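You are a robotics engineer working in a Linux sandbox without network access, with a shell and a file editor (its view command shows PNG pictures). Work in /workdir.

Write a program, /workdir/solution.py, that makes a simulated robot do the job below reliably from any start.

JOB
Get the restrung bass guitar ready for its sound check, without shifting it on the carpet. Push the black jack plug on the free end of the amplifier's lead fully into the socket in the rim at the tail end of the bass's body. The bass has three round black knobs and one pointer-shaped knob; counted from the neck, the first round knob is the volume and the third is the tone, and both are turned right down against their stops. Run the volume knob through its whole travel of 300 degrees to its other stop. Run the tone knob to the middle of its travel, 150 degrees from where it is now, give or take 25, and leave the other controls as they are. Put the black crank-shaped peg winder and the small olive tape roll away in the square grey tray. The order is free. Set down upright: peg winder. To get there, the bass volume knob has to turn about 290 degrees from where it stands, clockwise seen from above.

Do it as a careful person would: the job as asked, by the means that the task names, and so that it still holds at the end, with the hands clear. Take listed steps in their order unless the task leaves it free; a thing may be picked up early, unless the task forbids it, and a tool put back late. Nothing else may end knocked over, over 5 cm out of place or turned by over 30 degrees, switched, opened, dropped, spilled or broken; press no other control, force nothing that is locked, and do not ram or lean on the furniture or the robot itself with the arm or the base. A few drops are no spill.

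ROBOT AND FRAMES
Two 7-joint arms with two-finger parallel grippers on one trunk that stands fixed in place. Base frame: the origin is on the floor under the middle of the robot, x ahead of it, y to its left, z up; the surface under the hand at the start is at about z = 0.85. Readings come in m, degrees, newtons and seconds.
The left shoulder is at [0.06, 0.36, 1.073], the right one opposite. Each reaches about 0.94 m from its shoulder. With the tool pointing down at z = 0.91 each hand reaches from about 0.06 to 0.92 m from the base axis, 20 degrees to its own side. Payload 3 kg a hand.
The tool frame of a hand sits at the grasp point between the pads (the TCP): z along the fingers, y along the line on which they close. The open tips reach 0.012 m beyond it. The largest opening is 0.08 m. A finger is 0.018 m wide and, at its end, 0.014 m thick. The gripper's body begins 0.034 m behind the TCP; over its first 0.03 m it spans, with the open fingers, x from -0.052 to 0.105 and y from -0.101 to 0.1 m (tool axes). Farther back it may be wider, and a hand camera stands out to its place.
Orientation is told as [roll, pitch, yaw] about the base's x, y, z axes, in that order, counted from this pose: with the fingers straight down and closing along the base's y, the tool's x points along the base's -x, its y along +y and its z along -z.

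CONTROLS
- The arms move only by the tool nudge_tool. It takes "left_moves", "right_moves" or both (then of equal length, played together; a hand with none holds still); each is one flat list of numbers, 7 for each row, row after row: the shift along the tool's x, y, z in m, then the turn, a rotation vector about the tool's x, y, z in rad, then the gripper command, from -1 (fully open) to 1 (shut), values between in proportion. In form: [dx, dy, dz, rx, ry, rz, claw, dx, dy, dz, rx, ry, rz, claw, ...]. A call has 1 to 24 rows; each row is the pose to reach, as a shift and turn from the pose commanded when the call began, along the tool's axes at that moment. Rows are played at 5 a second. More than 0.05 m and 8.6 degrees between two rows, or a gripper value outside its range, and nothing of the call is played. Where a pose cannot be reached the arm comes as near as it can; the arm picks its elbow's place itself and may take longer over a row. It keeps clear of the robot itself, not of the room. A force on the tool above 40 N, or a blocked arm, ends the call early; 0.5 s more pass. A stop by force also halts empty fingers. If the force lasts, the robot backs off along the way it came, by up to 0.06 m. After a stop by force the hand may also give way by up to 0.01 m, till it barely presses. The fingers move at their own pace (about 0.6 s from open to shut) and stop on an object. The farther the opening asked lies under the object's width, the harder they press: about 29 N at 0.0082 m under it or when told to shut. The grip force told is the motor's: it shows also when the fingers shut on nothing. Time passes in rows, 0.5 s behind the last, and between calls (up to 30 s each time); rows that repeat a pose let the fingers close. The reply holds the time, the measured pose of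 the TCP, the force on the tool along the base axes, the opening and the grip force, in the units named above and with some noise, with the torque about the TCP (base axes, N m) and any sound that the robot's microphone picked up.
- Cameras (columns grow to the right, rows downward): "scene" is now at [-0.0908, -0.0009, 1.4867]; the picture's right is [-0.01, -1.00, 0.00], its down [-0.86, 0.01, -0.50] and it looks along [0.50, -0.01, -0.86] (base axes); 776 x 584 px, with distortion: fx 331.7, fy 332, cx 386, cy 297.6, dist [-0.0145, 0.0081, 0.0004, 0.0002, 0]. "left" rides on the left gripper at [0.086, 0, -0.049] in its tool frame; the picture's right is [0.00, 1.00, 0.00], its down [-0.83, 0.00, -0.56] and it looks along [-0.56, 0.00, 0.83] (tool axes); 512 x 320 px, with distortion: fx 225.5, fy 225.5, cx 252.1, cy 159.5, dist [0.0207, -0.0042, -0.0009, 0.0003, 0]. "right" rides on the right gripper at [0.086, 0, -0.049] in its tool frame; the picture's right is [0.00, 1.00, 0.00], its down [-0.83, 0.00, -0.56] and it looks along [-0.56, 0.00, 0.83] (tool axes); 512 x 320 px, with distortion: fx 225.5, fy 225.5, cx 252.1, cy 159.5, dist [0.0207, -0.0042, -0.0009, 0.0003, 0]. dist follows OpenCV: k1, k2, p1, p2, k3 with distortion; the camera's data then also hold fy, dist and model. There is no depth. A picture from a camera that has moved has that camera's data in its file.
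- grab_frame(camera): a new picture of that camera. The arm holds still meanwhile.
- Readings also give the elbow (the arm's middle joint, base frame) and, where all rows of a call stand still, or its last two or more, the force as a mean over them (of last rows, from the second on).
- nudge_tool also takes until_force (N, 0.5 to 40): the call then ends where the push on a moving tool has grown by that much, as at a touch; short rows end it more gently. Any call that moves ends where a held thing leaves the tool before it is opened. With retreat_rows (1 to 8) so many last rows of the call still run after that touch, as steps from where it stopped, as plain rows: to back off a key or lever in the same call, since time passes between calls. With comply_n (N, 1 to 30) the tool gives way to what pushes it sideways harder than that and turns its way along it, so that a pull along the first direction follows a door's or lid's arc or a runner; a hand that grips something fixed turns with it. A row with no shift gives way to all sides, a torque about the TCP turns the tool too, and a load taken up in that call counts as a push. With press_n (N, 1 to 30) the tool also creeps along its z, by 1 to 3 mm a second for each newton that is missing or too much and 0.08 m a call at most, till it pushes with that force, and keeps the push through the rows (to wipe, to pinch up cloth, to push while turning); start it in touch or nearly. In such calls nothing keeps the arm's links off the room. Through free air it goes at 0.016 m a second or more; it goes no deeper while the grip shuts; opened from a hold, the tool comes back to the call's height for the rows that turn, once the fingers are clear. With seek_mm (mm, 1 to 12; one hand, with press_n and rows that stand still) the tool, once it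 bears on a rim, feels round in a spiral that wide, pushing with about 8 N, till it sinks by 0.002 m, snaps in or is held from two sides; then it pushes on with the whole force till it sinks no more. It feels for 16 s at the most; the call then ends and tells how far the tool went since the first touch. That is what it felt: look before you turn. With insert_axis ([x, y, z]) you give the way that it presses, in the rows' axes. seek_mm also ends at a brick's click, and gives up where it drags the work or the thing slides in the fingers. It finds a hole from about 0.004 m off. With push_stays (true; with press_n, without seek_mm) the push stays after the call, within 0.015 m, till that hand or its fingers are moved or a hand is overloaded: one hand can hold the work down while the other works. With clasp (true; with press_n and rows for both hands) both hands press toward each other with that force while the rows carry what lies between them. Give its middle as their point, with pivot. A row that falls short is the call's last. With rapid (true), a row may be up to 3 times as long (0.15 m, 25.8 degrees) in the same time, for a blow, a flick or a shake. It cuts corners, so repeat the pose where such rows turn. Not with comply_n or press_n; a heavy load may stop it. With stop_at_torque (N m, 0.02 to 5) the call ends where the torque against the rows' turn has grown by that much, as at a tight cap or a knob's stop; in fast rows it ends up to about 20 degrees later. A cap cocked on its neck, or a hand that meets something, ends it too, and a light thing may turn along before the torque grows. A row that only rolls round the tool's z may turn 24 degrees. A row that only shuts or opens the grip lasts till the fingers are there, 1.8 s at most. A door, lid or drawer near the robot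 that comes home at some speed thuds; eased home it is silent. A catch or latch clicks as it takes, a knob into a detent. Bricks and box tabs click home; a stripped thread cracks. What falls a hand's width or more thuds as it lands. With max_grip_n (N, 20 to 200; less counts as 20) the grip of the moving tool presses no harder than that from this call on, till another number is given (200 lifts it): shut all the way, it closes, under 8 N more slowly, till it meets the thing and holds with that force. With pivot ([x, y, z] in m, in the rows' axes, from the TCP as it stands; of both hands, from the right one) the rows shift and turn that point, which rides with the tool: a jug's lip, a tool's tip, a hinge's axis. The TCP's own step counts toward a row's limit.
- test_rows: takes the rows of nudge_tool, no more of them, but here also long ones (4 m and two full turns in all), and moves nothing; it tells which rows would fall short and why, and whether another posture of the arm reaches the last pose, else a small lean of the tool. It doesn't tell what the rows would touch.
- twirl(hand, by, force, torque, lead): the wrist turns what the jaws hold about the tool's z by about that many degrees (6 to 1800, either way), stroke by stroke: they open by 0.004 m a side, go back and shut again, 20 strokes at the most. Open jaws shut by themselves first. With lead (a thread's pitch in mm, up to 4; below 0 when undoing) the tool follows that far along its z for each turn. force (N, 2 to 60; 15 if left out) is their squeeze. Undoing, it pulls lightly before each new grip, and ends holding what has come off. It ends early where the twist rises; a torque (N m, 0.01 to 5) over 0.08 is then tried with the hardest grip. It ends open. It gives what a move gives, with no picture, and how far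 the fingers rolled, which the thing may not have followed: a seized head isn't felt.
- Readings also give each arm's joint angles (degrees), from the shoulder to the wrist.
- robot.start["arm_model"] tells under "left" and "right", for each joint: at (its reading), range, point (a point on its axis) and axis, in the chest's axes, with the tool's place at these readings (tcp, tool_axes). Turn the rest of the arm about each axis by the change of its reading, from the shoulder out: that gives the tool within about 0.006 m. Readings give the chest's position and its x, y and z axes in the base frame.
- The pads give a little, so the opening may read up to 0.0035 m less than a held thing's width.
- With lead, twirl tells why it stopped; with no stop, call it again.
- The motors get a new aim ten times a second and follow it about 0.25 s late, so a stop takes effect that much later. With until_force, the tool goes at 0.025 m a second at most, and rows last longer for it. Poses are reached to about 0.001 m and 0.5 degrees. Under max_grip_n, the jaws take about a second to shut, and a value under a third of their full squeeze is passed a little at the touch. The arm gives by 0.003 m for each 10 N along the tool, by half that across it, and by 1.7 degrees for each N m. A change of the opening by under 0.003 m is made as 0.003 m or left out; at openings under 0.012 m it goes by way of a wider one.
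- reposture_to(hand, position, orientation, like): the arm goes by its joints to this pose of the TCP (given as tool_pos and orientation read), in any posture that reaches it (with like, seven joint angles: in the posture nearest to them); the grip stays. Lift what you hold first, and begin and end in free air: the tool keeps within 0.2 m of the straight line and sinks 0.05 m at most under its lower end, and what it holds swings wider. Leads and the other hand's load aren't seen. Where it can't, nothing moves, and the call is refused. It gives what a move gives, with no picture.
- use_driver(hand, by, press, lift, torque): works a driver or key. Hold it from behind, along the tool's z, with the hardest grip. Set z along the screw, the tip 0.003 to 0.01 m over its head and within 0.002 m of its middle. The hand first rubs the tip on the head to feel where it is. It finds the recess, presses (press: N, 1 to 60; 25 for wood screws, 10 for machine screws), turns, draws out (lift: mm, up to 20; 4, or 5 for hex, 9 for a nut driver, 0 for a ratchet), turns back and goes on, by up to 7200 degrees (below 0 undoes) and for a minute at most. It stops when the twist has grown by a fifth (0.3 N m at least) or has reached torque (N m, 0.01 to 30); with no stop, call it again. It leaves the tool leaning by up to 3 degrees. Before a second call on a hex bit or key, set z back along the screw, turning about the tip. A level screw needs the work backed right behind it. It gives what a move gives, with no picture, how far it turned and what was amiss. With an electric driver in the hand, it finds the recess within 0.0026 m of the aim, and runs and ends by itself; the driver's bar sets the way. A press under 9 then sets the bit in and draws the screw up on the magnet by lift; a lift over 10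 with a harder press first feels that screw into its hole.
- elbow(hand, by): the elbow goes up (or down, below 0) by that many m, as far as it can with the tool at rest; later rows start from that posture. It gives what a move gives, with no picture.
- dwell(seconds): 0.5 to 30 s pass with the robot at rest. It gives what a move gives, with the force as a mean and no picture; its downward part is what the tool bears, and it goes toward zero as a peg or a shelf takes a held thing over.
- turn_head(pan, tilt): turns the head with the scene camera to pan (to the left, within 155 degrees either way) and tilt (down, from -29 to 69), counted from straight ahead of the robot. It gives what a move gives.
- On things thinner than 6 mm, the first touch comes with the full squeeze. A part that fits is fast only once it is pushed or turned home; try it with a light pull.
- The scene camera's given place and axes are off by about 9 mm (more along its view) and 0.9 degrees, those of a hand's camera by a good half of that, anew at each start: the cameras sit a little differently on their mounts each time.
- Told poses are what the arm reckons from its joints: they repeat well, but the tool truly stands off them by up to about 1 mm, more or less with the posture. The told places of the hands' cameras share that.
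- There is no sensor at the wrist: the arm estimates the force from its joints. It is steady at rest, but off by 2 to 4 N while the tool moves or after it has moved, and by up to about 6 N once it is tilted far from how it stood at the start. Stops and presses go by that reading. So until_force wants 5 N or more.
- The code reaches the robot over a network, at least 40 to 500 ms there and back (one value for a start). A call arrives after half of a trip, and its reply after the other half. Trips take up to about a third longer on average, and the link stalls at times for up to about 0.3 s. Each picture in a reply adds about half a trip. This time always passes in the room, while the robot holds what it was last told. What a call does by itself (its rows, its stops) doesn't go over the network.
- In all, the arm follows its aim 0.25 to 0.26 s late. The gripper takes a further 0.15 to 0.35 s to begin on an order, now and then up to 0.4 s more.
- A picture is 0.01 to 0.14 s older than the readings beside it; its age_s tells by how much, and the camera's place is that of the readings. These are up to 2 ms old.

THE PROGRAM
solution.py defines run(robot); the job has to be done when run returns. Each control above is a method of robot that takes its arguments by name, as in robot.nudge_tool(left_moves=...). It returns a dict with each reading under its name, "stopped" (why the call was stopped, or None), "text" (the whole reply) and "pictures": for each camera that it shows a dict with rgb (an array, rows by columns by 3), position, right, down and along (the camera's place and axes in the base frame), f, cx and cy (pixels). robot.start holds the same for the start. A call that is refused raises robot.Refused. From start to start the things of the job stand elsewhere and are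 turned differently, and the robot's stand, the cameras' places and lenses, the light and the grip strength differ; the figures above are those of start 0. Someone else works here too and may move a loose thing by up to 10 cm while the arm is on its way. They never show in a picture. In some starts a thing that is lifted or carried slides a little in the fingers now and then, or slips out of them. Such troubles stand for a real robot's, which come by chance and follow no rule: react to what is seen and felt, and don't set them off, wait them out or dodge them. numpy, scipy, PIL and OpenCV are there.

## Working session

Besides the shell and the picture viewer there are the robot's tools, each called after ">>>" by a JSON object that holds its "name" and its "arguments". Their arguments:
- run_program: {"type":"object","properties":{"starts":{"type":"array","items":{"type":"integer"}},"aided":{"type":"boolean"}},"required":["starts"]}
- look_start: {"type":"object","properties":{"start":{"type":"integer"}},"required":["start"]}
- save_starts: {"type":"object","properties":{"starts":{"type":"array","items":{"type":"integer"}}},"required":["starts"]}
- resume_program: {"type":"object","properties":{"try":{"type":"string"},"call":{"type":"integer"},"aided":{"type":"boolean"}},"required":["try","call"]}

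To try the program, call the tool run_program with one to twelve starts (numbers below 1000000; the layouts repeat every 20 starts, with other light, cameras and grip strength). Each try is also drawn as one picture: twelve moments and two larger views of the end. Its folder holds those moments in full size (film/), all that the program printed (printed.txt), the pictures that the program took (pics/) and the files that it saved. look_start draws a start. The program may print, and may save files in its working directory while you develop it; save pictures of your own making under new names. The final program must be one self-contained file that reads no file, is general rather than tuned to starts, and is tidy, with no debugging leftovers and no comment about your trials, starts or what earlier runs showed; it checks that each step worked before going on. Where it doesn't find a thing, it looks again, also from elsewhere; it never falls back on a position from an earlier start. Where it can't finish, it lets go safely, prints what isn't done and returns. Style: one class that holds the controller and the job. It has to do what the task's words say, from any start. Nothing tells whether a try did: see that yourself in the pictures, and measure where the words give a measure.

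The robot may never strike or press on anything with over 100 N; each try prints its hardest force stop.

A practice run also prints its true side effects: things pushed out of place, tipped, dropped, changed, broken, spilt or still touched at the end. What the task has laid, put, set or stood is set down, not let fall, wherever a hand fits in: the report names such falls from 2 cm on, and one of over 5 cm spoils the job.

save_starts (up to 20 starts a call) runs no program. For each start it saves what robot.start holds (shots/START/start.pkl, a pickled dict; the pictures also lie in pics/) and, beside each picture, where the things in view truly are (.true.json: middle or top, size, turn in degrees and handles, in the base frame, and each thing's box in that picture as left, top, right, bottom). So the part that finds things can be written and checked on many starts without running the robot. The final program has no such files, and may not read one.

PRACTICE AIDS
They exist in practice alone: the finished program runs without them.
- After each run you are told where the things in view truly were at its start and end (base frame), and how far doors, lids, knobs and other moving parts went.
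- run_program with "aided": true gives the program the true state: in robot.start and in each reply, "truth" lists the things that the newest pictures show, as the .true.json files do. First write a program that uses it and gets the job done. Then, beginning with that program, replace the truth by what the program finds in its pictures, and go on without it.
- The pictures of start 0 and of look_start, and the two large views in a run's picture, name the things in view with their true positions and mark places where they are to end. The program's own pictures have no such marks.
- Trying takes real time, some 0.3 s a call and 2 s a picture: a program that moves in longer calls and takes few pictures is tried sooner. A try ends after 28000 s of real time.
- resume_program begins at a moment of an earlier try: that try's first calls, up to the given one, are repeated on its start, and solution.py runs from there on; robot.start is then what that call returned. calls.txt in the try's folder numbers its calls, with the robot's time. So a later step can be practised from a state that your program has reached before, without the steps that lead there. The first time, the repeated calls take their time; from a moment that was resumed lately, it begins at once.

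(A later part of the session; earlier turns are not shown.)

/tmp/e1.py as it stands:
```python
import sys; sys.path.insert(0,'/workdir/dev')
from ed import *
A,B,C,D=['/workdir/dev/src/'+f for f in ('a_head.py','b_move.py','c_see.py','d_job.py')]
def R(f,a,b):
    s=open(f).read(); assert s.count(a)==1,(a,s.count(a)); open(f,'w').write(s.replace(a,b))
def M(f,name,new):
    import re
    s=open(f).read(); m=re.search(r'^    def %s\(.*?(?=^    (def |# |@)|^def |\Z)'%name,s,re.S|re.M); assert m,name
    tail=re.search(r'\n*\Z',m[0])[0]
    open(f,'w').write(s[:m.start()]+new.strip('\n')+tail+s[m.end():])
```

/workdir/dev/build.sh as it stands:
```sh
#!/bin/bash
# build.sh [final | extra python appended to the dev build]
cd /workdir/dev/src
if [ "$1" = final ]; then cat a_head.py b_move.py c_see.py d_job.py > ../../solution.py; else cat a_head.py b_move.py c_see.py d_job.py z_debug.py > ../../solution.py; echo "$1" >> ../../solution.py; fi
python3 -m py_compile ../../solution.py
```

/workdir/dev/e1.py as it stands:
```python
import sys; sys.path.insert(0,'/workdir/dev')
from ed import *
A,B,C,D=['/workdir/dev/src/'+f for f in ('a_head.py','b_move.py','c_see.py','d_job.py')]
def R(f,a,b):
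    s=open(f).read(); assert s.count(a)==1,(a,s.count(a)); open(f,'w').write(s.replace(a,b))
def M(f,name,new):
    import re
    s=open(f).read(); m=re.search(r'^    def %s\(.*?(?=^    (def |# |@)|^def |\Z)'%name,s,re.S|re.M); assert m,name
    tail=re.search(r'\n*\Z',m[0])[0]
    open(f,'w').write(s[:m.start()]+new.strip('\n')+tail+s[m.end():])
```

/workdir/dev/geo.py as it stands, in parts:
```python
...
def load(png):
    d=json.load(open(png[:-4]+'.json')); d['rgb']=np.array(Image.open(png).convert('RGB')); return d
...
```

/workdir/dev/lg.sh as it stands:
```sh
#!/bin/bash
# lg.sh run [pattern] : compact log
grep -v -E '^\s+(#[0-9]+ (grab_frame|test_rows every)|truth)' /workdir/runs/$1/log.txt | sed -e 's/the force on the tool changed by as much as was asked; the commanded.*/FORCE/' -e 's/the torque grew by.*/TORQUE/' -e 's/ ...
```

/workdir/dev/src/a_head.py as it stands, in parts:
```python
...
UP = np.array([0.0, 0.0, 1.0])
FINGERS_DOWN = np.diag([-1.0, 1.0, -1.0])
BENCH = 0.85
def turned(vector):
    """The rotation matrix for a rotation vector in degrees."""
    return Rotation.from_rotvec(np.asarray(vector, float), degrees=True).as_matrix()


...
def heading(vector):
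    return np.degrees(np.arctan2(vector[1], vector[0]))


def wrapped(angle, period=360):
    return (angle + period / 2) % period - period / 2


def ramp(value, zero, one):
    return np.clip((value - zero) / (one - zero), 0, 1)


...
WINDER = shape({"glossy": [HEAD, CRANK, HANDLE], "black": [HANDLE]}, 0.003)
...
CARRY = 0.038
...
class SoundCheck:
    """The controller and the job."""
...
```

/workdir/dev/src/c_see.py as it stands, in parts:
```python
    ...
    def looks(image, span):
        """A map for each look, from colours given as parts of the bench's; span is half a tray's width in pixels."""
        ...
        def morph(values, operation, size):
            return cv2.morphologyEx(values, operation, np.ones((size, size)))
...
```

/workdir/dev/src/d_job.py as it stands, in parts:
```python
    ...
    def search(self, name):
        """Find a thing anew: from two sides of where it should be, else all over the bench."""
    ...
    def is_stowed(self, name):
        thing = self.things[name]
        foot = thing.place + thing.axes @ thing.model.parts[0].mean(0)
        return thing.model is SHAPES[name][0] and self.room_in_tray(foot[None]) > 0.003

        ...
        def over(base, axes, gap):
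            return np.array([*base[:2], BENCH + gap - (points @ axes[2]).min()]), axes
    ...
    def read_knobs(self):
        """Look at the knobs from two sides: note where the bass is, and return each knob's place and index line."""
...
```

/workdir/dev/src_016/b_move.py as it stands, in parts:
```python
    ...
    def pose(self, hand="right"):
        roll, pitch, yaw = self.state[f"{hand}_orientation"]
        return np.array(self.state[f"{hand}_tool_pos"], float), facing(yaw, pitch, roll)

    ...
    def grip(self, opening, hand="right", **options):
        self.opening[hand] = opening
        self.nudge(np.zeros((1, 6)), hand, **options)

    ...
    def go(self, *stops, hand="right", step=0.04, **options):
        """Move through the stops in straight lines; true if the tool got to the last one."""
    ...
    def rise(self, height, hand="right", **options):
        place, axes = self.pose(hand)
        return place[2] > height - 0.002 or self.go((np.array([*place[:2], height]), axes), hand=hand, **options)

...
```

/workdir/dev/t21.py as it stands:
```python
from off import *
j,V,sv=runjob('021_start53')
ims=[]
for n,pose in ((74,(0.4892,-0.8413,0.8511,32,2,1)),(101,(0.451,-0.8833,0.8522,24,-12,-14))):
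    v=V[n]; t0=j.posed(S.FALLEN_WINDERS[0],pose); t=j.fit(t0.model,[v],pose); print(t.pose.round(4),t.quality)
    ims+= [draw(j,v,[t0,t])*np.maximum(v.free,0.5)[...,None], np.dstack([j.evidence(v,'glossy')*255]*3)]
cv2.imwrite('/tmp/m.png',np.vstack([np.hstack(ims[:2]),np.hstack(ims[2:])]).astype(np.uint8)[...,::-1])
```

View /tmp/m.png

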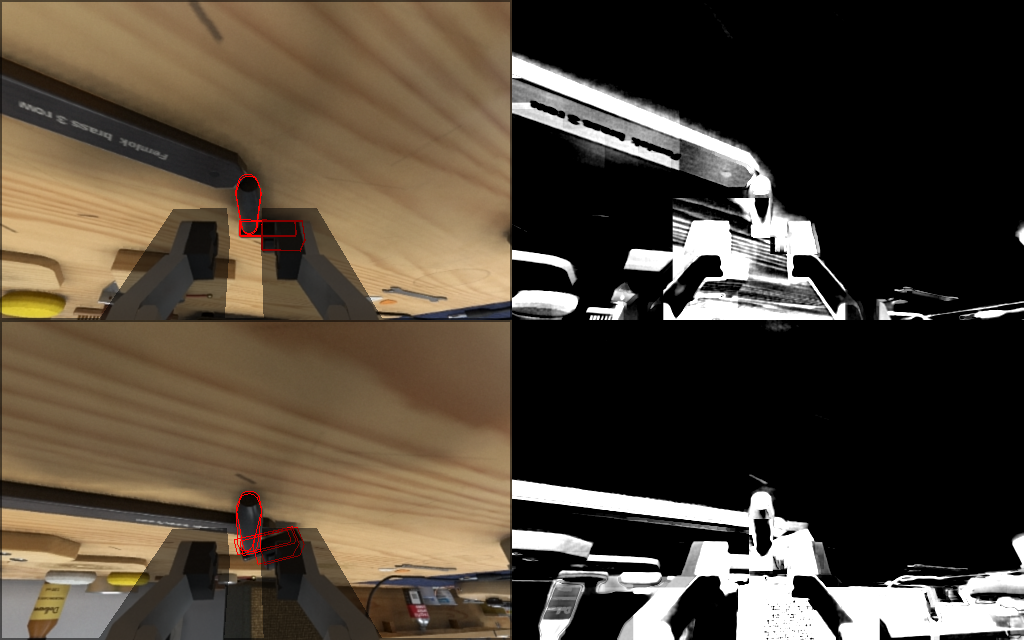

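```bash
cd /workdir/dev; cat > /tmp/p.py <<'EOF'
from e1 import *
R(C,'''            view.maps = self.looks(image, int(0.02 * view.lens[0, 0] / max(view.place[2] - BENCH, 0.08)) * 2 + 1)
''','''            span = int(0.02 * view.lens[0, 0] / max(view.place[2] - BENCH, 0.08)) * 2 + 1
            view.maps = self.looks(image, view.free, span)
''')
R(C,"def looks(image, span):","def looks(image, free, span):")
R(C,"plain = morph(ramp(grey, 0.8, 0.95), cv2.MORPH_OPEN, 15)","plain = morph(ramp(grey, 0.8, 0.95) * free, cv2.MORPH_OPEN, 15)")
R(D,'''            return np.array([*base[:2], BENCH + gap - (points @ axes[2]).min()]), axes
        self.rise(over(place, axes, CARRY)[0][2], step=0.012)
''','''            load = points @ axes.T
            return np.array([*base[:2] - load[:, :2].mean(0), BENCH + gap - load[:, 2].min()]), axes
        self.rise(over(place, axes, CARRY)[0][2], step=0.012)
''')
R(D,"for base, yaw in product([winder.place, *free_places], range(-90, 181, 15)):","for base, yaw in product([place, *free_places], range(-90, 181, 15)):")
R(D,'''        for _ in range(12):
            if self.things["winder"].model is not WINDER:''','''        for _ in range(14):
            if self.things["winder"].model is not WINDER:''')
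R(D,'''            self.search(name)
        raise RuntimeError("the winder and the tape are not both in the tray")
''','''            self.search(name)
        if not (self.is_stowed("winder") and self.is_stowed("tape")):
            raise RuntimeError("the winder and the tape are not both in the tray")
''')
EOF
PYTHONPATH=. python3 /tmp/p.py; python3 t21.py; cat t18.py
```

```text
[ 0.489  -0.8413  0.8511 32.      2.      1.    ] 0.519128680229187
[  0.4487  -0.8839   0.8522  25.8085 -12.     -14.    ] 0.34642231464385986
from off import *
from multiprocessing import Pool
cv2.setNumThreads(1)
def desc(t,truth):
    pts=S.placed(np.vstack(t.model.parts),t.pose); idx=[t.model is m for m in S.SHAPES['winder']].index(True)
    mid=S.placed((lambda p:(p.min(0)+p.max(0))/2)(np.vstack(t.model.parts)),t.pose)
    return 'm%d err%s tilt%s q%.2f c%d'%(idx,np.round((mid-truth)*1000).astype(int).tolist(),np.round(t.pose[4:]).astype(int).tolist(),t.quality,t.cover)
def one(run):
    j,V,sv=runjob(run); L=open(f'/workdir/runs/{run}/log.txt').read().split('\n'); ks=[]; out=[]; tr=None; seen=set()
    for l in L:
        m=re.match(r'\s+#(\d+) grab',l)
        if m: ks.append(int(m[1]))
        m=re.search(r'peg (\[.*?\]) (\S+) (\d+)',l)
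        if m: tr=np.array(eval(m[1])); tilt=int(m[3])
        if 'seek([winder])' in l and len(ks)>5 and tuple(tr) not in seen and all(V[k].place[2]>1.02 for k in ks[-2:]):
            seen.add(tuple(tr)); t0=time.time()
            t=j.find(S.SHAPES['winder'],[V[k] for k in ks[-2:]],(tr[0]+0.02,tr[1]-0.02,0.854 if tr[2] in(0.891,0.861) else 0.85),0.1)
            out.append('%s true tilt %d z%.3f: %s %.1fs'%(ks[-2:],tilt,tr[2],desc(t,tr),time.time()-t0))
    return run+' '+'\n            '.join(out)
if __name__=='__main__':
    runs=[f.split('/')[-2] for f in sorted(glob.glob('/workdir/runs/%s*/log.txt'%sys.argv[1]))]
    for r in Pool(2).imap(one,runs): print(r,flush=True)
```

```bash
cd /workdir/dev; cat > plugf.txt <<'EOF'
SoundCheck.set_knobs=lambda s:s.read_knobs()
SoundCheck.tidy=lambda s:None
_in=SoundCheck.insert; N=[0]
def ins(s,tip,mouth,sa):
    N[0]+=1; LOG.write('FAULT %d\n'%N[0])
    if N[0]==1:
        p,now=s.pose(); axes=sa@FINGERS_DOWN; goal=mouth-0.03*sa[:,0]-axes@tip+0.008*UP
        s.go((p+0.02*UP,now),((p+0.02*UP)*0.4+goal*0.6,turned([0,0,0.6*wrapped(heading(axes[:,0])-heading(now[:,0]))])@now),step=0.02); s.grip(0.03); s.grip(0)
        return False
    if N[0]==2: return _in(s,tip,mouth+0.011*sa[:,1],sa)
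    if N[0]==3: return _in(s,tip,mouth+0.0035*sa[:,2],sa)
    return _in(s,tip,mouth,sa)
SoundCheck.insert=ins
EOF
./build.sh "$(cat plugf.txt)"
```

```text
(no output)
```

>>> {"name": "run_program", "arguments": {"starts": [54,56], "aided": true}}

```text
start 54: the program ran to its end; ended at 217 s after 110 calls; force stops 0; side effects: none; picture: runs/022_start54/film.png
truly, at the start (base frame, m): black jack plug middle [0.533, -0.45, 0.856], turned -90.0 degrees; bass guitar middle [0.516, 0.194, 0.911], turned 38.0 degrees; bass volume knob middle [0.625, -0.151, 0.904], turned to 0.0 degrees (shut 0.0, open 300.0); bass tone knob middle [0.634, -0.237, 0.898], turned to 0.0 degrees (shut 0.0, open 300.0); peg winder middle [0.492, -0.665, 0.887], turned -176.0 degrees; grey tray top [0.412, -0.557, 0.854], turned -123.0 degrees; olive masking tape roll middle [0.415, -0.738, 0.859], turned 132.0 degrees; pickup selector switch middle [0.458, 0.082, 0.927], turned to 0.0 degrees (shut -22.0, open 22.0); grey tray middle [0.412, -0.557, 0.862], turned -123.0 degrees; instrument lead middle [0.604, -0.469, 0.886]; filter pointer knob middle [0.618, -0.275, 0.894], turned to 135.0 degrees (shut 0.0, open 150.0); bass boost knob middle [0.634, -0.194, 0.901], turned to 20.0 degrees (shut 0.0, open 300.0)
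truly, at the end (base frame, m): black jack plug middle [0.68, -0.305, 0.868], turned 38.0 degrees; bass guitar middle [0.513, 0.195, 0.911], turned 38.0 degrees; bass volume knob middle [0.624, -0.15, 0.904], turned to 0.0 degrees (shut 0.0, open 300.0); bass tone knob middle [0.633, -0.236, 0.898], turned to 0.0 degrees (shut 0.0, open 300.0); peg winder middle [0.492, -0.665, 0.887], turned -176.0 degrees; grey tray top [0.412, -0.557, 0.854], turned -123.0 degrees; olive masking tape roll middle [0.415, -0.738, 0.859], turned 132.0 degrees; filter pointer knob middle [0.617, -0.274, 0.894], turned to 135.0 degrees (shut 0.0, open 150.0); bass boost knob middle [0.633, -0.193, 0.901], turned to 20.0 degrees (shut 0.0, open 300.0); instrument lead middle [0.669, -0.453, 0.887]; contact cleaner can middle [0.879, -0.164, 0.907], turned -70.0 degrees; silver jack plug middle [0.758, -0.626, 1.053], turned -90.0 degrees; purple guitar pick middle [0.893, -0.042, 1.007], turned -90.0 degrees; copper desoldering braid middle [0.793, -0.079, 0.853]; black guitar pick middle [0.899, -0.024, 1.006], turned 110.0 degrees; green guitar pick middle [0.88, -0.016, 1.006], turned -70.0 degrees
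truly, parts that move: bass volume knob turns from 0 (shut) to 300 (open) degrees: 0 at the start, 0 to 0 on the way, 0 at the end; bass tone knob turns from 0 (shut) to 300 (open) degrees: 0 at the start, 0 to 0 on the way, 0 at the end; pickup selector switch turns from -22 (shut) to 22 (open) degrees: 0 at the start, 0 to 0 on the way, 0 at the end; filter pointer knob turns from 0 (shut) to 150 (open) degrees: 135 at the start, 135 to 135 on the way, 135 at the end; bass boost knob turns from 0 (shut) to 300 (open) degrees: 20 at the start, 20 to 20 on the way, 20 at the end; amplifier volume knob turns from 0 (shut) to 300 (open) degrees: 0 at the start, 0 to 0 on the way, 0 at the end; preamp switch turns from -22 (shut) to 22 (open) degrees: 22 at the start, 22 to 22 on the way, 22 at the end

start 56: the program ran to its end; ended at 490 s after 217 calls; force stops 0; side effects: string winder tipped; picture: runs/022_start56/film.png
truly, at the start (base frame, m): black jack plug middle [0.683, -0.4, 0.856], turned -90.0 degrees; bass guitar middle [0.667, 0.244, 0.911], turned 38.0 degrees; bass volume knob middle [0.775, -0.102, 0.904], turned to 0.0 degrees (shut 0.0, open 300.0); bass tone knob middle [0.784, -0.187, 0.898], turned to 0.0 degrees (shut 0.0, open 300.0); peg winder middle [0.683, -0.487, 0.887], turned 39.0 degrees; grey tray top [0.469, -0.537, 0.854], turned 24.0 degrees; olive masking tape roll middle [0.441, -0.68, 0.859], turned 99.0 degrees; pickup selector switch middle [0.608, 0.132, 0.927], turned to 0.0 degrees (shut -22.0, open 22.0)
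truly, at the end (base frame, m): black jack plug middle [0.685, -0.401, 0.856], turned -93.0 degrees; bass guitar middle [0.666, 0.244, 0.911], turned 38.0 degrees; bass volume knob middle [0.774, -0.101, 0.904], turned to 0.0 degrees (shut 0.0, open 300.0); bass tone knob middle [0.784, -0.187, 0.898], turned to 0.0 degrees (shut 0.0, open 300.0); peg winder middle [0.733, -0.446, 0.872], turned 39.0 degrees; grey tray top [0.469, -0.537, 0.854], turned 24.0 degrees; olive masking tape roll middle [0.441, -0.68, 0.859], turned 99.0 degrees; instrument lead middle [0.771, -0.416, 0.886]; filter pointer knob middle [0.767, -0.225, 0.894], turned to 135.0 degrees (shut 0.0, open 150.0); silver jack plug middle [0.908, -0.576, 1.053], turned -90.0 degrees; orange guitar pick middle [0.728, -0.565, 0.851], turned -122.0 degrees; pot nut spanner middle [0.68, -0.575, 0.851], turned -88.0 degrees; white guitar pick middle [0.728, -0.605, 0.851], turned -86.0 degrees; bass boost knob middle [0.784, -0.144, 0.901], turned to 20.0 degrees (shut 0.0, open 300.0); grey tray middle [0.469, -0.537, 0.862], turned 24.0 degrees; bench amplifier middle [1.0, -0.66, 0.996], turned -90.0 degrees
truly, parts that move: bass volume knob turns from 0 (shut) to 300 (open) degrees: 0 at the start, 0 to 0 on the way, 0 at the end; bass tone knob turns from 0 (shut) to 300 (open) degrees: 0 at the start, 0 to 0 on the way, 0 at the end; pickup selector switch turns from -22 (shut) to 22 (open) degrees: 0 at the start, 0 to 0 on the way, 0 at the end; amplifier volume knob turns from 0 (shut) to 300 (open) degrees: 0 at the start, 0 to 0 on the way, 0 at the end; filter pointer knob turns from 0 (shut) to 150 (open) degrees: 135 at the start, 135 to 135 on the way, 135 at the end; bass boost knob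 turns from 0 (shut) to 300 (open) degrees: 20 at the start, 20 to 20 on the way, 20 at the end; preamp switch turns from -22 (shut) to 22 (open) degrees: 22 at the start, 22 to 22 on the way, 22 at the end
Not done: plugging the lead in: the plug is not home in the socket
```

```bash
cd /workdir/dev; W=175 ./lg.sh 022_start54 | sed -n '/read_knobs/,$p' | cut -c1-175
```

```text
   34.5 read_knobs() -> {volume:Thing([0.6266,-0.1519,0.9114] 0 q0.81 c256 line 330),boost:Thing([0.6362,-0.1952,0.9084] 0 q0.87 c238 line 310),tone:Thing([0.6358,-0.2379,0.90
   #17 r [0.549,-0.4518,0.9607] [0.2,0.2,89.3] F[-0.4,-0.5,1.2] M0.15 gap 0.0801  
   #19 r [0.5509,-0.4502,0.9606] [0.0,-0.1,-75.6] F[0.1,-0.6,1.1] M0.03 gap 0.0801  
   #20 r [0.5506,-0.4493,0.9603] [0.0,-0.1,-90.2] F[-1.7,-0.7,1.1] M0.05 gap 0.0801  
   43.8 seek([plug]) -> True
           = Thing([0.5505,-0.4504,0.85] 0 q0.83 c693)
   #22 r [0.6508,-0.3578,0.9603] [3.5,-0.5,68.2] F[-2.4,-1.0,0.0] M-0.02 gap 0.0801  
   #23 r [0.7013,-0.312,0.9281] [-0.2,-5.0,147.5] F[-0.6,-0.6,-0.2] M0.03 gap 0.0801  
   #25 r [0.6809,-0.3261,0.913] [-0.1,-12.0,107.3] F[-0.2,0.3,1.4] M-0.12 gap 0.0801  
   55.4 find_socket() -> [[0.6707,-0.2934,0.868],arr]
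   #27 r [0.6812,-0.3266,0.9601] [0.0,-11.9,107.5] F[-1.5,-0.6,-0.7] M-0.02 gap 0.0801  
   #28 r [0.538,-0.4497,0.9601] [-0.1,0.1,-0.1] F[-1.0,1.1,1.3] M0.07 gap 0.0801  
   60.7 still_there([plug]) -> True
           = Thing([0.5491,-0.4507,0.85] -0 q0.75 c282)
   #30 r [0.537,-0.4503,0.8839] [0.0,0.0,-0.1] F[-1.4,-0.9,0.7] M0.07 gap 0.0281  
   #32 r [0.5371,-0.4512,0.8637] [0.0,0.0,-0.1] F[-0.5,-0.6,0.9] M0.04 gap 0.0281 {'until_force': 8} 
   #33 r [0.5371,-0.4512,0.8636] [0.0,0.0,-0.1] F[-0.4,-0.7,0.7] M0.04 gap 0.0111 {'max_grip_n': 200} 
   65.5 take([plug]) -> True
           = Thing([0.5491,-0.4507,0.85] -0 q0.75 c282)
   65.5 take_plug() -> [-0.0425,0.0,0.0074]
FAULT 1
   #34 r [0.6438,-0.39,0.8811] [0.0,0.0,76.3] F[-1.6,0.0,1.0] M0.12 gap 0.0111  
   #35 r [0.6438,-0.39,0.881] [0.0,0.0,76.7] F[-0.5,-0.8,0.7] M0.05 gap 0.0299  
   #36 r [0.6437,-0.39,0.881] [0.0,0.0,76.7] F[-0.5,-0.8,0.7] M0.05 gap 0.0  
   #37 r [0.6437,-0.39,0.881] [0.0,0.0,76.7] F[-0.5,-0.8,0.7] M0.05 gap 0.01  
   #38 r [0.6437,-0.3905,0.9159] [0.0,0.0,76.7] F[-2.0,-1.0,-0.1] M0.19 gap 0.01  
   73.8 lay_plug_down() -> None
   #39 r [0.6431,-0.3907,0.9607] [-0.1,0.0,76.8] F[-1.1,-0.3,0.4] M0.04 gap 0.0796  
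   #40 r [0.6439,-0.3905,0.9599] [0.0,-0.1,166.7] F[-0.8,0.1,1.0] M0.09 gap 0.0796  
   #42 r [0.6436,-0.3893,0.9592] [0.0,-0.2,8.1] F[-2.1,-0.6,0.0] M0.23 gap 0.0796  
   #43 r [0.6437,-0.3891,0.9596] [0.4,0.1,-13.4] F[-1.0,-0.7,-0.2] M0.06 gap 0.0796  
   85.3 seek([plug]) -> False
           = Thing([0.6437,-0.39,0.85] 77 q0.00 c0)
   #45 r [0.6437,-0.3908,0.9897] [-0.1,-0.1,-20.3] F[-1.6,-0.5,0.1] M0.08 gap 0.0796  
   #47 r [0.6436,-0.3899,0.9902] [-0.1,0.0,40.5] F[-1.5,0.2,0.7] M0.02 gap 0.0796  
   89.9 seek([plug]) -> True
           = Thing([0.6524,-0.3832,0.85] 67 q0.75 c491)
   89.9 search([plug]) -> None
   #49 r [0.7014,-0.3115,0.9281] [0.0,-5.1,147.4] F[-1.6,0.0,0.0] M-0.16 gap 0.0796  
   #51 r [0.6809,-0.3269,0.9136] [0.1,-12.0,107.3] F[-0.2,0.1,-0.1] M0.1 gap 0.0796  
   97.0 find_socket() -> [[0.671,-0.2935,0.868],arr]
   #53 r [0.6812,-0.3265,0.9596] [0.1,-11.9,107.3] F[-1.0,0.8,0.0] M0.0 gap 0.0796  
   #54 r [0.6468,-0.3947,0.9597] [-0.1,-0.3,66.8] F[-0.9,-1.2,0.3] M0.07 gap 0.0796  
  100.4 still_there([plug]) -> True
           = Thing([0.6509,-0.3798,0.85] 69 q0.80 c304)
   #56 r [0.6463,-0.3909,0.8838] [0.2,0.0,67.0] F[-0.9,-0.9,1.4] M-0.03 gap 0.0284  
   #58 r [0.6464,-0.3912,0.8636] [0.0,0.4,67.0] F[-0.9,-0.6,0.9] M0.11 gap 0.0284 {'until_force': 8} 
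   #59 r [0.6464,-0.3913,0.8637] [-0.1,0.4,67.0] F[-0.9,-0.8,0.9] M0.11 gap 0.0112 {'max_grip_n': 200} 
  105.4 take([plug]) -> True
           = Thing([0.6509,-0.3798,0.85] 69 q0.80 c304)
  105.4 take_plug() -> [-0.0428,0.0,0.0075]
FAULT 2
   #60 r [0.6951,-0.3445,0.8727] [-0.3,-3.5,127.5] F[-1.3,-0.9,-1.3] M0.07 gap 0.0111  
   #61 r [0.674,-0.3142,0.8741] [0.4,-3.2,127.4] F[-0.9,-1.1,0.4] M0.12 gap 0.0111 {'until_force': 8} 
  111.3 insert() -> True
   #62 l [0.4552,-0.162,0.9238] [-0.1,0.2,-0.1] F[-0.4,-0.2,-1.6] M0.04 gap 0.0  
   #63 l [0.4556,-0.1629,0.909] [0.0,-0.3,-0.1] F[0.0,-0.4,-1.3] M0.03 gap 0.0 {'until_force': 6} stopped in row 7 (left hand): FORCE
   #64 l [0.4557,-0.163,0.9087] [0.5,-0.2,0.0] F[-1.8,2.5,20.4] M-0.06 gap 0.0 {'press_n': 20,'comply_n': 3,'push_stays': True} 
  120.2 hold_bass() -> True
   #65 r [0.6658,-0.3045,0.8752] [0.2,-2.6,126.5] F[15.8,-15.7,-4.4] M-0.27 gap 0.0111 {'press_n': 24,'insert_axis': [-1,0,0]} 
   #66 r [0.6661,-0.3048,0.8751] [0.4,-3.1,127.4] F[0.7,-1.7,-0.5] M0.13 gap 0.0111 {'press_n': 2,'insert_axis': [-1,0,0]} 
   #67 r [0.671,-0.3102,0.8747] [0.4,-3.2,127.4] F[-1.4,-1.0,0.1] M0.02 gap 0.0111 {'until_force': 6} 
   #68 l [0.4549,-0.1613,1.0393] [0.4,0.2,-0.1] F[0.3,-0.3,-1.5] M0.0 gap 0.0  
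   #69 l [0.4185,0.2977,1.281] [0.2,0.1,0.2] F[-2.1,-1.9,-0.3] M0.11 gap 0.0  
  133.4 push_home() -> False
   #70 r [0.5471,-0.4451,0.8817] [0.2,0.0,7.2] F[-0.4,-0.9,0.5] M0.14 gap 0.0111  
   #71 r [0.5375,-0.4502,0.8814] [0.2,0.1,0.3] F[-1.6,-0.2,-0.2] M0.07 gap 0.0111  
   #72 r [0.539,-0.451,0.8637] [-0.3,0.1,-0.2] F[-0.9,-0.8,2.6] M0.2 gap 0.0111 {'until_force': 7} 
   #73 r [0.539,-0.4511,0.863] [-0.3,-0.2,-0.2] F[-0.5,-1.2,1.0] M0.03 gap 0.0201  
   #74 r [0.5389,-0.4511,0.8983] [-0.3,-0.2,-0.2] F[-1.9,-1.2,0.2] M0.06 gap 0.0201  
  143.9 lay_plug_down() -> None
   #75 r [0.5392,-0.4514,0.9602] [-0.4,0.0,-0.2] F[-0.6,-0.5,0.7] M0.13 gap 0.0796  
   #76 r [0.5387,-0.4498,0.9599] [-0.3,-0.2,89.8] F[-1.4,-1.3,-0.6] M0.04 gap 0.0796  
   #78 r [0.5387,-0.4515,0.9597] [-0.1,0.0,-68.7] F[-1.3,-0.1,0.6] M0.16 gap 0.0796  
   #79 r [0.5387,-0.4515,0.9597] [-0.1,0.0,-90.4] F[-1.9,-0.9,1.1] M0.06 gap 0.0796  
  155.6 seek([plug]) -> True
           = Thing([0.5455,-0.4522,0.85] 5 q0.82 c716)
   #81 r [0.6461,-0.3582,0.9595] [3.3,-0.4,68.3] F[-0.6,-1.2,1.1] M0.13 gap 0.0796  
   #82 r [0.7007,-0.3107,0.9288] [0.1,-5.0,147.6] F[-2.1,0.3,1.0] M-0.04 gap 0.0796  
   #84 r [0.6808,-0.3266,0.9114] [-0.1,-12.3,107.3] F[-1.3,-0.3,-0.3] M0.21 gap 0.0796  
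  167.2 find_socket() -> [[0.6709,-0.2929,0.868],arr]
   #86 r [0.6805,-0.3266,0.961] [-0.1,-12.2,107.4] F[-1.8,-0.7,0.5] M0.02 gap 0.0796  
   #87 r [0.5335,-0.4537,0.9603] [-0.2,-0.1,5.0] F[-1.9,-0.4,0.4] M0.09 gap 0.0796  
  172.5 still_there([plug]) -> True
           = Thing([0.5454,-0.4521,0.85] 5 q0.81 c303)
   #89 r [0.5334,-0.4527,0.8838] [-0.2,0.1,4.9] F[-1.1,-0.3,0.9] M0.18 gap 0.0275  
   #91 r [0.5332,-0.4531,0.8633] [0.3,0.2,4.9] F[-1.7,-1.4,0.5] M0.19 gap 0.0275 {'until_force': 8} 
   #92 r [0.5333,-0.4532,0.8632] [0.3,0.2,4.4] F[-1.3,-1.5,0.5] M0.15 gap 0.0111 {'max_grip_n': 200} 
  178.0 take([plug]) -> True
           = Thing([0.5454,-0.4521,0.85] 5 q0.81 c303)
  178.0 take_plug() -> [-0.0426,0.0,0.007]
FAULT 3
   #93 r [0.7035,-0.3365,0.8763] [-0.2,-3.3,127.6] F[-0.3,-0.6,0.2] M0.1 gap 0.0111  
   #94 r [0.6815,-0.3062,0.8772] [-0.2,-3.3,127.6] F[-1.0,-0.8,0.0] M-0.03 gap 0.0111 {'until_force': 8} 
  185.1 insert() -> True
   #95 l [0.4564,-0.1618,0.9243] [0.1,-0.3,-0.1] F[0.5,-0.3,-2.2] M-0.05 gap 0.0  
   #96 l [0.4561,-0.1626,0.9088] [0.1,0.1,-0.1] F[0.0,-0.1,-0.5] M-0.07 gap 0.0 {'until_force': 6} stopped in row 8 (left hand): FORCE
   #97 l [0.456,-0.1628,0.9085] [0.6,-0.4,-0.1] F[-2.6,1.6,19.4] M-0.02 gap 0.0 {'press_n': 20,'comply_n': 3,'push_stays': True} 
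  194.0 hold_bass() -> True
   #98 r [0.676,-0.2995,0.8776] [-0.5,-2.9,127.3] F[18.4,-16.0,-4.0] M0.14 gap 0.0111 {'press_n': 24,'insert_axis': [-1,0,0]} heard: snap
   #99 r [0.6763,-0.3013,0.8755] [-0.2,-3.1,127.8] F[-2.5,-4.2,-4.1] M0.31 gap 0.0111 {'press_n': 2,'insert_axis': [-1,0,0]} 
   #100 l [0.4556,-0.1611,1.0383] [0.6,0.1,0.0] F[0.8,-0.5,-2.4] M0.03 gap 0.0  
   #101 l [0.4194,0.2993,1.2806] [0.1,0.0,-0.1] F[-0.4,0.9,-2.9] M-0.13 gap 0.0  
  204.3 push_home() -> True
   #102 r [0.6765,-0.3012,0.8753] [0.0,-3.3,128.1] F[-1.7,-0.2,-0.3] M0.13 gap 0.0201  
   #103 r [0.6776,-0.3011,0.9113] [0.0,-3.3,127.6] F[-1.4,-0.8,-0.1] M-0.09 gap 0.0201  
   #104 r [0.6782,-0.3017,0.9611] [-0.1,-3.1,127.6] F[-0.6,-0.2,0.4] M0.14 gap 0.0801  
   #105 r [0.6627,-0.3265,0.9281] [0.0,-0.1,77.3] F[-1.3,-0.3,0.6] M0.11 gap 0.0801  
   #107 r [0.7055,-0.3012,0.9282] [0.0,-0.1,167.8] F[-0.5,-0.8,1.3] M0.0 gap 0.0801  
  214.2 plug_is_home() -> True
   #109 r [0.7053,-0.3007,1.0991] [0.0,-0.1,167.6] F[-0.3,-0.4,-0.1] M0.18 gap 0.0801  
   #110 l [0.4199,0.2997,1.2805] [-0.2,-0.1,-0.1] F[0.1,0.2,-0.5] M-0.08 gap 0.0  
END 216.9
```

```bash
cd /workdir/dev; W=160 ./lg.sh 022_start56 | sed -n '/FAULT 1/,$p' | head -110; grep truth ../runs/022_start56/log.txt | sed -e 's/; tape.*//' | uniq
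```

```text
FAULT 1
   #35 r [0.7926,-0.3398,0.8805] [0.5,0.1,76.0] F[0.6,0.6,-0.8] M0.02 gap 0.0114  
   #36 r [0.7927,-0.3397,0.8805] [0.5,0.1,76.3] F[0.5,0.2,-0.7] M0.21 gap 0.0304  
   #37 r [0.7927,-0.3397,0.8805] [0.5,0.1,76.3] F[0.5,0.2,-0.6] M0.22 gap 0.0  
   #38 r [0.7927,-0.3397,0.8805] [0.5,0.1,76.3] F[0.6,0.3,-0.6] M0.22 gap 0.0099  
   #39 r [0.7937,-0.3398,0.9149] [0.6,0.1,76.3] F[0.6,1.5,-0.9] M0.09 gap 0.0099  
   88.1 lay_plug_down() -> None
   #40 r [0.7938,-0.3399,0.9609] [0.7,0.2,76.3] F[0.2,0.4,-0.3] M0.11 gap 0.0802  
   #41 r [0.793,-0.3399,0.9601] [0.2,-0.1,166.5] F[0.9,0.6,0.2] M0.0 gap 0.0802  
   #43 r [0.7925,-0.3394,0.9601] [0.3,-0.1,7.6] F[1.2,1.0,-0.7] M0.11 gap 0.0802  
   #44 r [0.7926,-0.3399,0.96] [0.4,-0.2,-14.0] F[1.2,1.1,-0.6] M0.28 gap 0.0802  
  101.3 seek([plug]) -> False
           = Thing([0.7927,-0.3397,0.85] 76 q0.00 c0)
   #46 r [0.7924,-0.3398,0.9901] [-0.1,0.1,-19.9] F[1.2,0.0,-0.8] M0.22 gap 0.0802  
   #48 r [0.7925,-0.3394,0.9896] [0.1,0.3,60.2] F[1.0,0.7,0.1] M0.23 gap 0.0802  
  108.0 seek([plug]) -> True
           = Thing([0.7993,-0.3345,0.85] 65 q0.64 c419)
  108.0 search([plug]) -> None
   #50 r [0.8438,-0.2676,0.9631] [0.2,-4.1,141.0] F[0.3,0.9,-0.2] M0.25 gap 0.0802  right hand out of reach,approached as far as the arm can: row 13 (row 13: th
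   #52 r [0.8318,-0.2745,0.912] [0.1,-12.4,107.7] F[0.9,0.4,0.8] M0.35 gap 0.0802  
  115.4 find_socket() -> [[0.82,-0.242,0.868],arr]
   #54 r [0.8315,-0.2749,0.9597] [-0.1,-12.3,107.8] F[0.2,-0.1,-1.6] M0.21 gap 0.0802  
   #55 r [0.7931,-0.3453,0.9602] [-0.2,0.0,64.5] F[0.4,1.8,-0.7] M0.06 gap 0.0802  
  121.0 still_there([plug]) -> True
           = Thing([0.799,-0.3322,0.85] 66 q0.75 c280)
   #57 r [0.7937,-0.3431,0.885] [0.1,0.2,64.6] F[0.5,1.3,-1.3] M0.17 gap 0.0274  
   #59 r [0.7938,-0.3433,0.863] [0.1,0.2,64.6] F[1.4,1.4,-0.4] M0.25 gap 0.0274 {'until_force': 8} 
   #60 r [0.7937,-0.3435,0.8631] [0.3,-0.3,64.6] F[1.7,0.8,-0.2] M0.21 gap 0.011 {'max_grip_n': 200} 
  127.4 take([plug]) -> True
           = Thing([0.799,-0.3322,0.85] 66 q0.75 c280)
  127.4 take_plug() -> [-0.043,0.0,0.0069]
FAULT 2
   #61 r [0.8457,-0.2921,0.8714] [0.0,-2.8,127.9] F[1.3,0.8,-0.7] M0.19 gap 0.011  
   #62 r [0.8227,-0.264,0.8737] [0.1,-3.6,127.8] F[1.2,-0.2,-1.3] M0.33 gap 0.011 {'until_force': 8} 
  133.7 insert() -> True
   #63 l [0.604,-0.1132,0.9246] [0.1,-0.2,0.2] F[-0.6,1.7,-1.0] M0.06 gap 0.0  
   #64 l [0.6047,-0.114,0.9093] [0.2,0.3,-0.4] F[-1.3,1.9,0.8] M0.14 gap 0.0 {'until_force': 6} stopped in row 7 (left hand): FORCE
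   #65 l [0.6047,-0.114,0.9091] [0.2,-0.1,-0.3] F[-4.0,3.9,19.6] M0.17 gap 0.0 {'press_n': 20,'comply_n': 3,'push_stays': True} 
  142.8 hold_bass() -> True
   #66 r [0.8148,-0.2554,0.8749] [-0.1,-2.7,126.5] F[27.2,-12.5,-7.8] M-0.38 gap 0.0114 {'press_n': 24,'insert_axis': [-1,0,0]} 
   #67 r [0.8156,-0.2551,0.875] [0.1,-3.5,127.7] F[2.7,-0.9,-1.1] M0.16 gap 0.011 {'press_n': 2,'insert_axis': [-1,0,0]} 
   #68 r [0.8202,-0.2607,0.8747] [0.0,-3.6,127.8] F[1.0,1.2,-0.7] M0.15 gap 0.011 {'until_force': 6} 
   #69 l [0.6042,-0.113,1.0013] [0.4,0.2,-0.3] F[-0.2,0.6,-0.5] M-0.02 gap 0.0  left hand out of reach,approached as far as the arm can: row 4 (row 4: the arm w
   #70 l [0.4185,0.3001,1.2789] [-0.3,0.0,0.0] F[-0.2,-0.6,-2.3] M0.12 gap 0.0  
  156.7 push_home() -> False
   #71 r [0.696,-0.3947,0.8809] [0.1,0.0,7.0] F[0.6,1.1,-0.4] M0.04 gap 0.011  
   #72 r [0.6862,-0.4001,0.8817] [0.0,-0.1,-0.5] F[1.0,0.8,-0.2] M0.13 gap 0.011  
   #73 r [0.6868,-0.4001,0.8621] [0.0,0.0,-0.9] F[1.5,1.0,-0.1] M0.22 gap 0.011 {'until_force': 7} 
   #74 r [0.6871,-0.3989,0.8622] [0.0,0.0,-0.8] F[1.4,1.1,2.2] M0.02 gap 0.0201  
   #75 r [0.6871,-0.3994,0.8969] [0.0,-0.1,-0.8] F[1.1,0.7,-0.4] M0.19 gap 0.0201  
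  168.5 lay_plug_down() -> None
   #76 r [0.6872,-0.3992,0.9598] [0.0,0.0,-0.8] F[0.1,0.8,-0.6] M0.12 gap 0.0798  
   #77 r [0.6874,-0.4,0.9602] [0.2,0.0,89.4] F[1.8,1.5,0.0] M0.25 gap 0.0798  
   #79 r [0.6867,-0.4007,0.9595] [0.2,-0.1,-69.5] F[0.8,0.2,-0.2] M0.04 gap 0.0798  
   #80 r [0.6866,-0.4004,0.96] [0.2,-0.1,-91.2] F[0.8,1.4,0.3] M0.11 gap 0.0798  
  181.3 seek([plug]) -> True
           = Thing([0.6923,-0.4008,0.85] 4 q0.79 c697)
   #82 r [0.795,-0.3069,0.9605] [3.3,-0.7,68.5] F[1.4,0.7,0.3] M0.35 gap 0.0798  
   #83 r [0.8409,-0.267,0.9591] [0.8,-4.9,137.5] F[0.5,0.0,-1.2] M0.16 gap 0.0798  right hand out of reach,approached as far as the arm can: row 10 (row 10: the
   #85 r [0.8317,-0.2748,0.9142] [-0.1,-12.0,107.7] F[0.7,0.8,0.2] M0.18 gap 0.0798  
  194.3 find_socket() -> [[0.8198,-0.2418,0.868],arr]
   #87 r [0.8316,-0.2747,0.9599] [-0.1,-11.9,107.9] F[1.8,0.9,-1.1] M0.13 gap 0.0798  
   #88 r [0.6798,-0.4016,0.9598] [0.0,0.2,3.8] F[1.0,0.7,-0.7] M0.02 gap 0.0798  
  201.2 still_there([plug]) -> True
           = Thing([0.6915,-0.4008,0.85] 4 q0.76 c279)
   #90 r [0.6795,-0.4017,0.8832] [0.0,-0.2,4.5] F[0.8,0.7,-0.4] M0.14 gap 0.0277  
   #92 r [0.6795,-0.4016,0.864] [0.0,-0.1,4.0] F[1.2,0.8,0.6] M0.18 gap 0.0277 {'until_force': 8} 
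   #93 r [0.6795,-0.4017,0.8641] [0.0,-0.1,4.0] F[1.3,0.6,0.5] M0.19 gap 0.011 {'max_grip_n': 200} 
  208.1 take([plug]) -> True
           = Thing([0.6915,-0.4008,0.85] 4 q0.76 c279)
  208.1 take_plug() -> [-0.0426,0.0,0.0079]
FAULT 3
   #94 r [0.8582,-0.3025,0.883] [0.3,-3.1,124.2] F[1.3,0.2,-1.4] M0.1 gap 0.011  right hand out of reach,approached as far as the arm can: row 19 (row 19: the a
   #95 r [0.8308,-0.2564,0.8787] [-0.1,-3.3,127.8] F[1.9,-0.3,-0.4] M0.17 gap 0.011 {'until_force': 8} 
  216.7 insert() -> True
   #96 l [0.6011,-0.1042,1.0637] [0.2,-0.2,0.1] F[-0.8,0.8,0.8] M0.0 gap 0.0  left hand out of reach,approached as far as the arm can: row 13 (row 13: the arm w
  220.6 hold_bass() -> False
   #97 l [0.4199,0.3004,1.28] [-0.3,-0.1,0.0] F[-1.1,-0.3,-1.3] M0.01 gap 0.0  
  224.1 push_home() -> False
   #98 r [0.8581,-0.2937,0.8757] [-0.3,-3.3,127.8] F[1.2,1.2,-0.2] M0.17 gap 0.011  right hand out of reach,approached as far as the arm can: row 4 (row 4: the 
   #99 r [0.8577,-0.2933,0.8751] [-0.1,-3.3,128.1] F[1.7,1.0,-0.1] M0.18 gap 0.0201  
   #100 r [0.8564,-0.2953,0.9097] [-0.1,-3.3,128.1] F[1.7,1.6,-1.0] M0.3 gap 0.0201  
  229.5 lay_plug_down() -> None
   #101 r [0.8561,-0.2954,0.9102] [-0.1,-3.3,128.1] F[1.8,1.6,-0.9] M0.02 gap 0.0802  right hand out of reach,approached as far as the arm can: row 1 (row 1: th
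   #102 r [0.8584,-0.2936,0.9598] [0.1,0.0,37.5] F[0.0,1.0,-1.2] M0.03 gap 0.0802  
   #104 r [0.8575,-0.2932,0.9601] [0.0,0.0,-163.6] F[1.7,0.8,-0.6] M0.17 gap 0.0802  
   #105 r [0.8583,-0.2937,0.9602] [0.0,0.2,-141.9] F[1.0,1.5,-0.5] M0.18 gap 0.0802  
  242.5 seek([plug]) -> True
           = Thing([0.8603,-0.2952,0.85] 82 q0.72 c621)
   #107 r [0.8407,-0.2629,0.9595] [-0.2,-4.5,153.3] F[1.8,1.2,-1.2] M0.22 gap 0.0802  right hand out of reach,approached as far as the arm can: row 14 (row 14: 
   #109 r [0.8311,-0.2748,0.9136] [0.2,-12.2,107.6] F[0.4,0.9,-0.7] M0.14 gap 0.0802  
  251.6 find_socket() -> [[0.8198,-0.2419,0.868],arr]
   #111 r [0.8311,-0.2756,0.9599] [0.1,-12.1,107.8] F[0.0,1.0,-0.7] M0.14 gap 0.0802  
   #112 r [0.8584,-0.3068,0.9592] [-0.1,-0.2,82.2] F[1.3,2.0,-0.7] M0.01 gap 0.0802  
  256.0 still_there([plug]) -> True
           = Thing([0.8589,-0.2986,0.85] 81 q0.71 c285)
   #114 r [0.8578,-0.3117,0.8848] [-0.1,-0.1,82.3] F[1.6,0.6,0.9] M0.08 gap 0.0277  
   #116 r [0.8569,-0.3107,0.8676] [0.0,0.3,82.8] F[1.0,1.2,1.4] M0.12 gap 0.0277 {'until_force': 8} stopped in row 5 (right hand): FORCE
   #117 r [0.857,-0.3109,0.8672] [0.0,-0.2,82.3] F[-0.8,1.2,5.9] M0.21 gap 0.0281 {'until_force': 8} 
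   #118 r [0.857,-0.3097,0.8674] [0.1,-0.2,82.3] F[-1.9,1.5,6.6] M0.2 gap 0.0114 {'max_grip_n': 200} 
  264.1 take([plug]) -> True
           = Thing([0.8589,-0.2986,0.85] 81 q0.71 c285)
  264.1 take_plug() -> [-0.0418,0.0,0.0112]
   #119 r [0.688,-0.3993,0.8827] [-0.2,0.0,-0.7] F[1.0,1.4,-0.8] M0.22 gap 0.0114  
   #120 r [0.688,-0.4001,0.8665] [-0.2,0.0,-0.6] F[1.1,0.7,0.6] M0.19 gap 0.0114 {'until_force': 7} 
   #121 r [0.6882,-0.3999,0.8652] [0.1,-0.1,-0.6] F[0.7,0.4,-0.4] M0.08 gap 0.0205  
   #122 r [0.6876,-0.3998,0.9003] [0.1,-0.1,-0.7] F[0.9,1.8,-0.7] M0.06 gap 0.0205  
  273.9 lay_plug_down() -> None
   #123 r [0.6883,-0.3999,0.9608] [0.1,0.2,-0.6] F[1.7,0.7,-0.4] M0.16 gap 0.0802  
   #124 r [0.6878,-0.4006,0.9592] [0.0,0.1,89.5] F[1.7,0.8,-0.4] M0.16 gap 0.0802  
        truth jack [0.683, -0.4, 0.856] -90.0 90; peg [0.683, -0.487, 0.887] 39.0 0
        truth jack [0.683, -0.4, 0.856] -90.0 90; peg [0.684, -0.486, 0.887] 39.0 2
        truth jack [0.789, -0.352, 0.86] -24.0 95; peg [0.733, -0.446, 0.872] 39.0 90
        truth jack [0.676, -0.403, 0.856] -86.0 90; peg [0.733, -0.446, 0.872] 39.0 90
        truth jack [0.857, -0.312, 0.857] -8.0 87; peg [0.733, -0.446, 0.872] 39.0 90
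        truth jack [0.687, -0.401, 0.856] -93.0 90; peg [0.733, -0.446, 0.872] 39.0 90
        truth jack [0.856, -0.33, 0.857] -13.0 87; peg [0.733, -0.446, 0.872] 39.0 90
        truth jack [0.688, -0.405, 0.856] -96.0 90; peg [0.733, -0.446, 0.872] 39.0 90
        truth jack [0.857, -0.325, 0.857] -14.0 87; peg [0.733, -0.446, 0.872] 39.0 90
```

```bash
cd /workdir/dev; grep -h "out of reach" ../runs/022_start56/log.txt | cut -c1-700; echo; grep -c "out of reach" ../runs/01[0-6]*/log.txt | grep -v ":0"; ls ../runs | grep -E "start(16|36|56|76)$"
```

```text
   #23 r [0.8406, -0.2657, 0.9594] [0.7, -4.9, 137.4] F[0.3, 0.1, -2.1] M0.28 gap 0.0802  right hand out of reach, approached as far as the arm can: row 10 (row 10: the arm is stretched; short by 0.004 m and 4.0 degrees)
   #50 r [0.8438, -0.2676, 0.9631] [0.2, -4.1, 141.0] F[0.3, 0.9, -0.2] M0.25 gap 0.0802  right hand out of reach, approached as far as the arm can: row 13 (row 13: the arm is stretched; short by 0.01 m and 7.0 degrees)
   #69 l [0.6042, -0.113, 1.0013] [0.4, 0.2, -0.3] F[-0.2, 0.6, -0.5] M-0.02 gap 0.0  left hand out of reach, approached as far as the arm can: row 4 (row 4: the arm would meet the other arm; short by 0.037 m and 0.0 degrees)
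   #83 r [0.8409, -0.267, 0.9591] [0.8, -4.9, 137.5] F[0.5, 0.0, -1.2] M0.16 gap 0.0798  right hand out of reach, approached as far as the arm can: row 10 (row 10: the arm is stretched; short by 0.004 m and 3.0 degrees)
   #94 r [0.8582, -0.3025, 0.883] [0.3, -3.1, 124.2] F[1.3, 0.2, -1.4] M0.1 gap 0.011  right hand out of reach, approached as far as the arm can: row 19 (row 19: the arm is stretched; short by 0.007 m and 4.0 degrees)
   #96 l [0.6011, -0.1042, 1.0637] [0.2, -0.2, 0.1] F[-0.8, 0.8, 0.8] M0.0 gap 0.0  left hand out of reach, approached as far as the arm can: row 13 (row 13: the arm would meet the other arm; short by 0.011 m and 0.0 degrees)
   #98 r [0.8581, -0.2937, 0.8757] [-0.3, -3.3, 127.8] F[1.2, 1.2, -0.2] M0.17 gap 0.011  right hand out of reach, approached as far as the arm can: row 4 (row 4: the arm is stretched; short by 0.008 m and 0.0 degrees)
   #101 r [0.8561, -0.2954, 0.9102] [-0.1, -3.3, 128.1] F[1.8, 1.6, -0.9] M0.02 gap 0.0802  right hand out of reach, approached as far as the arm can: row 1 (row 1: the arm is stretched; short by 0.025 m and 0.0 degrees)
   #107 r [0.8407, -0.2629, 0.9595] [-0.2, -4.5, 153.3] F[1.8, 1.2, -1.2] M0.22 gap 0.0802  right hand out of reach, approached as far as the arm can: row 14 (row 14: the arm is stretched; short by 0.01 m and 6.0 degrees)
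   #130 r [0.8416, -0.2658, 0.9599] [0.9, -4.4, 137.2] F[1.1, 1.4, -0.7] M0.3 gap 0.0802  right hand out of reach, approached as far as the arm can: row 10 (row 10: the arm is stretched; short by 0.004 m and 4.0 degrees)
   #141 r [0.8586, -0.3014, 0.8775] [0.2, -3.3, 123.9] F[0.3, 1.7, -2.1] M0.01 gap 0.0114  right hand out of reach, approached as far as the arm can: row 20 (row 20: the arm is stretched; short by 0.007 m and 4.0 degrees)
   #143 l [0.6034, -0.1081, 1.0617] [-0.1, 0.1, 0.0] F[-0.5, -0.3, -1.4] M-0.05 gap 0.0  left hand out of reach, approached as far as the arm can: row 13 (row 13: the arm would meet the other arm; short by 0.005 m and 0.0 degrees)
   #145 r [0.8576, -0.2924, 0.8718] [0.0, -3.1, 128.2] F[1.2, 1.0, -1.6] M0.21 gap 0.011  right hand out of reach, approached as far as the arm can: row 4 (row 4: the arm is stretched; short by 0.011 m and 0.0 degrees)
   #148 r [0.8569, -0.2941, 0.9065] [0.0, -3.1, 128.2] F[1.2, 1.7, -0.6] M0.15 gap 0.0802  right hand out of reach, approached as far as the arm can: row 1 (row 1: the arm is stretched; short by 0.027 m and 0.0 degrees)
   #154 r [0.8415, -0.2631, 0.9601] [-0.6, -4.6, 152.6] F[0.6, 1.1, -0.7] M0.22 gap 0.0802  right hand out of reach, approached as far as the arm can: row 14 (row 14: the arm is stretched; short by 0.009 m and 5.0 degrees)
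   #175 r [0.8413, -0.2659, 0.9598] [0.7, -4.7, 137.0] F[1.4, 2.5, -0.7] M0.16 gap 0.0802  right hand out of reach, approached as far as the arm can: row 10 (row 10: the arm is stretched; short by 0.004 m and 4.0 degrees)
   #186 r [0.8578, -0.3029, 0.8776] [0.4, -3.3, 124.0] F[2.0, 0.6, -1.8] M0.13 gap 0.0114  right hand out of reach, approached as far as the arm can: row 21 (row 21: the arm is stretched; short by 0.008 m and 4.0 degrees)
   #188 l [0.6031, -0.1095, 1.0606] [0.2, -0.1, 0.0] F[-0.2, 0.0, -0.9] M0.01 gap 0.0  left hand out of reach, approached as far as the arm can: row 13 (row 13: the arm would meet the other arm; short by 0.005 m and 0.0 degrees)
   #190 r [0.8579, -0.2924, 0.8718] [0.0, -3.2, 128.0] F[1.2, 0.6, -1.6] M0.1 gap 0.0114  right hand out of reach, approached as far as the arm can: row 4 (row 4: the arm is stretched; short by 0.01 m and 0.0 degrees)
   #193 r [0.857, -0.2939, 0.9067] [-0.1, -3.2, 128.0] F[1.3, 1.6, -1.2] M0.01 gap 0.0802  right hand out of reach, approached as far as the arm can: row 1 (row 1: the arm is stretched; short by 0.027 m and 0.0 degrees)
   #199 r [0.841, -0.2626, 0.9594] [-0.5, -4.6, 153.2] F[0.4, 1.3, -0.9] M0.28 gap 0.0802  right hand out of reach, approached as far as the arm can: row 14 (row 14: the arm is stretched; short by 0.009 m and 5.0 degrees)

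../runs/010_start40/log.txt:13
../runs/011_start58/log.txt:1
../runs/013_start42/log.txt:3
../runs/013_start43/log.txt:2
../runs/013_start44/log.txt:3
../runs/013_start45/log.txt:2
../runs/013_start46/log.txt:3
009_start36
022_start56
```

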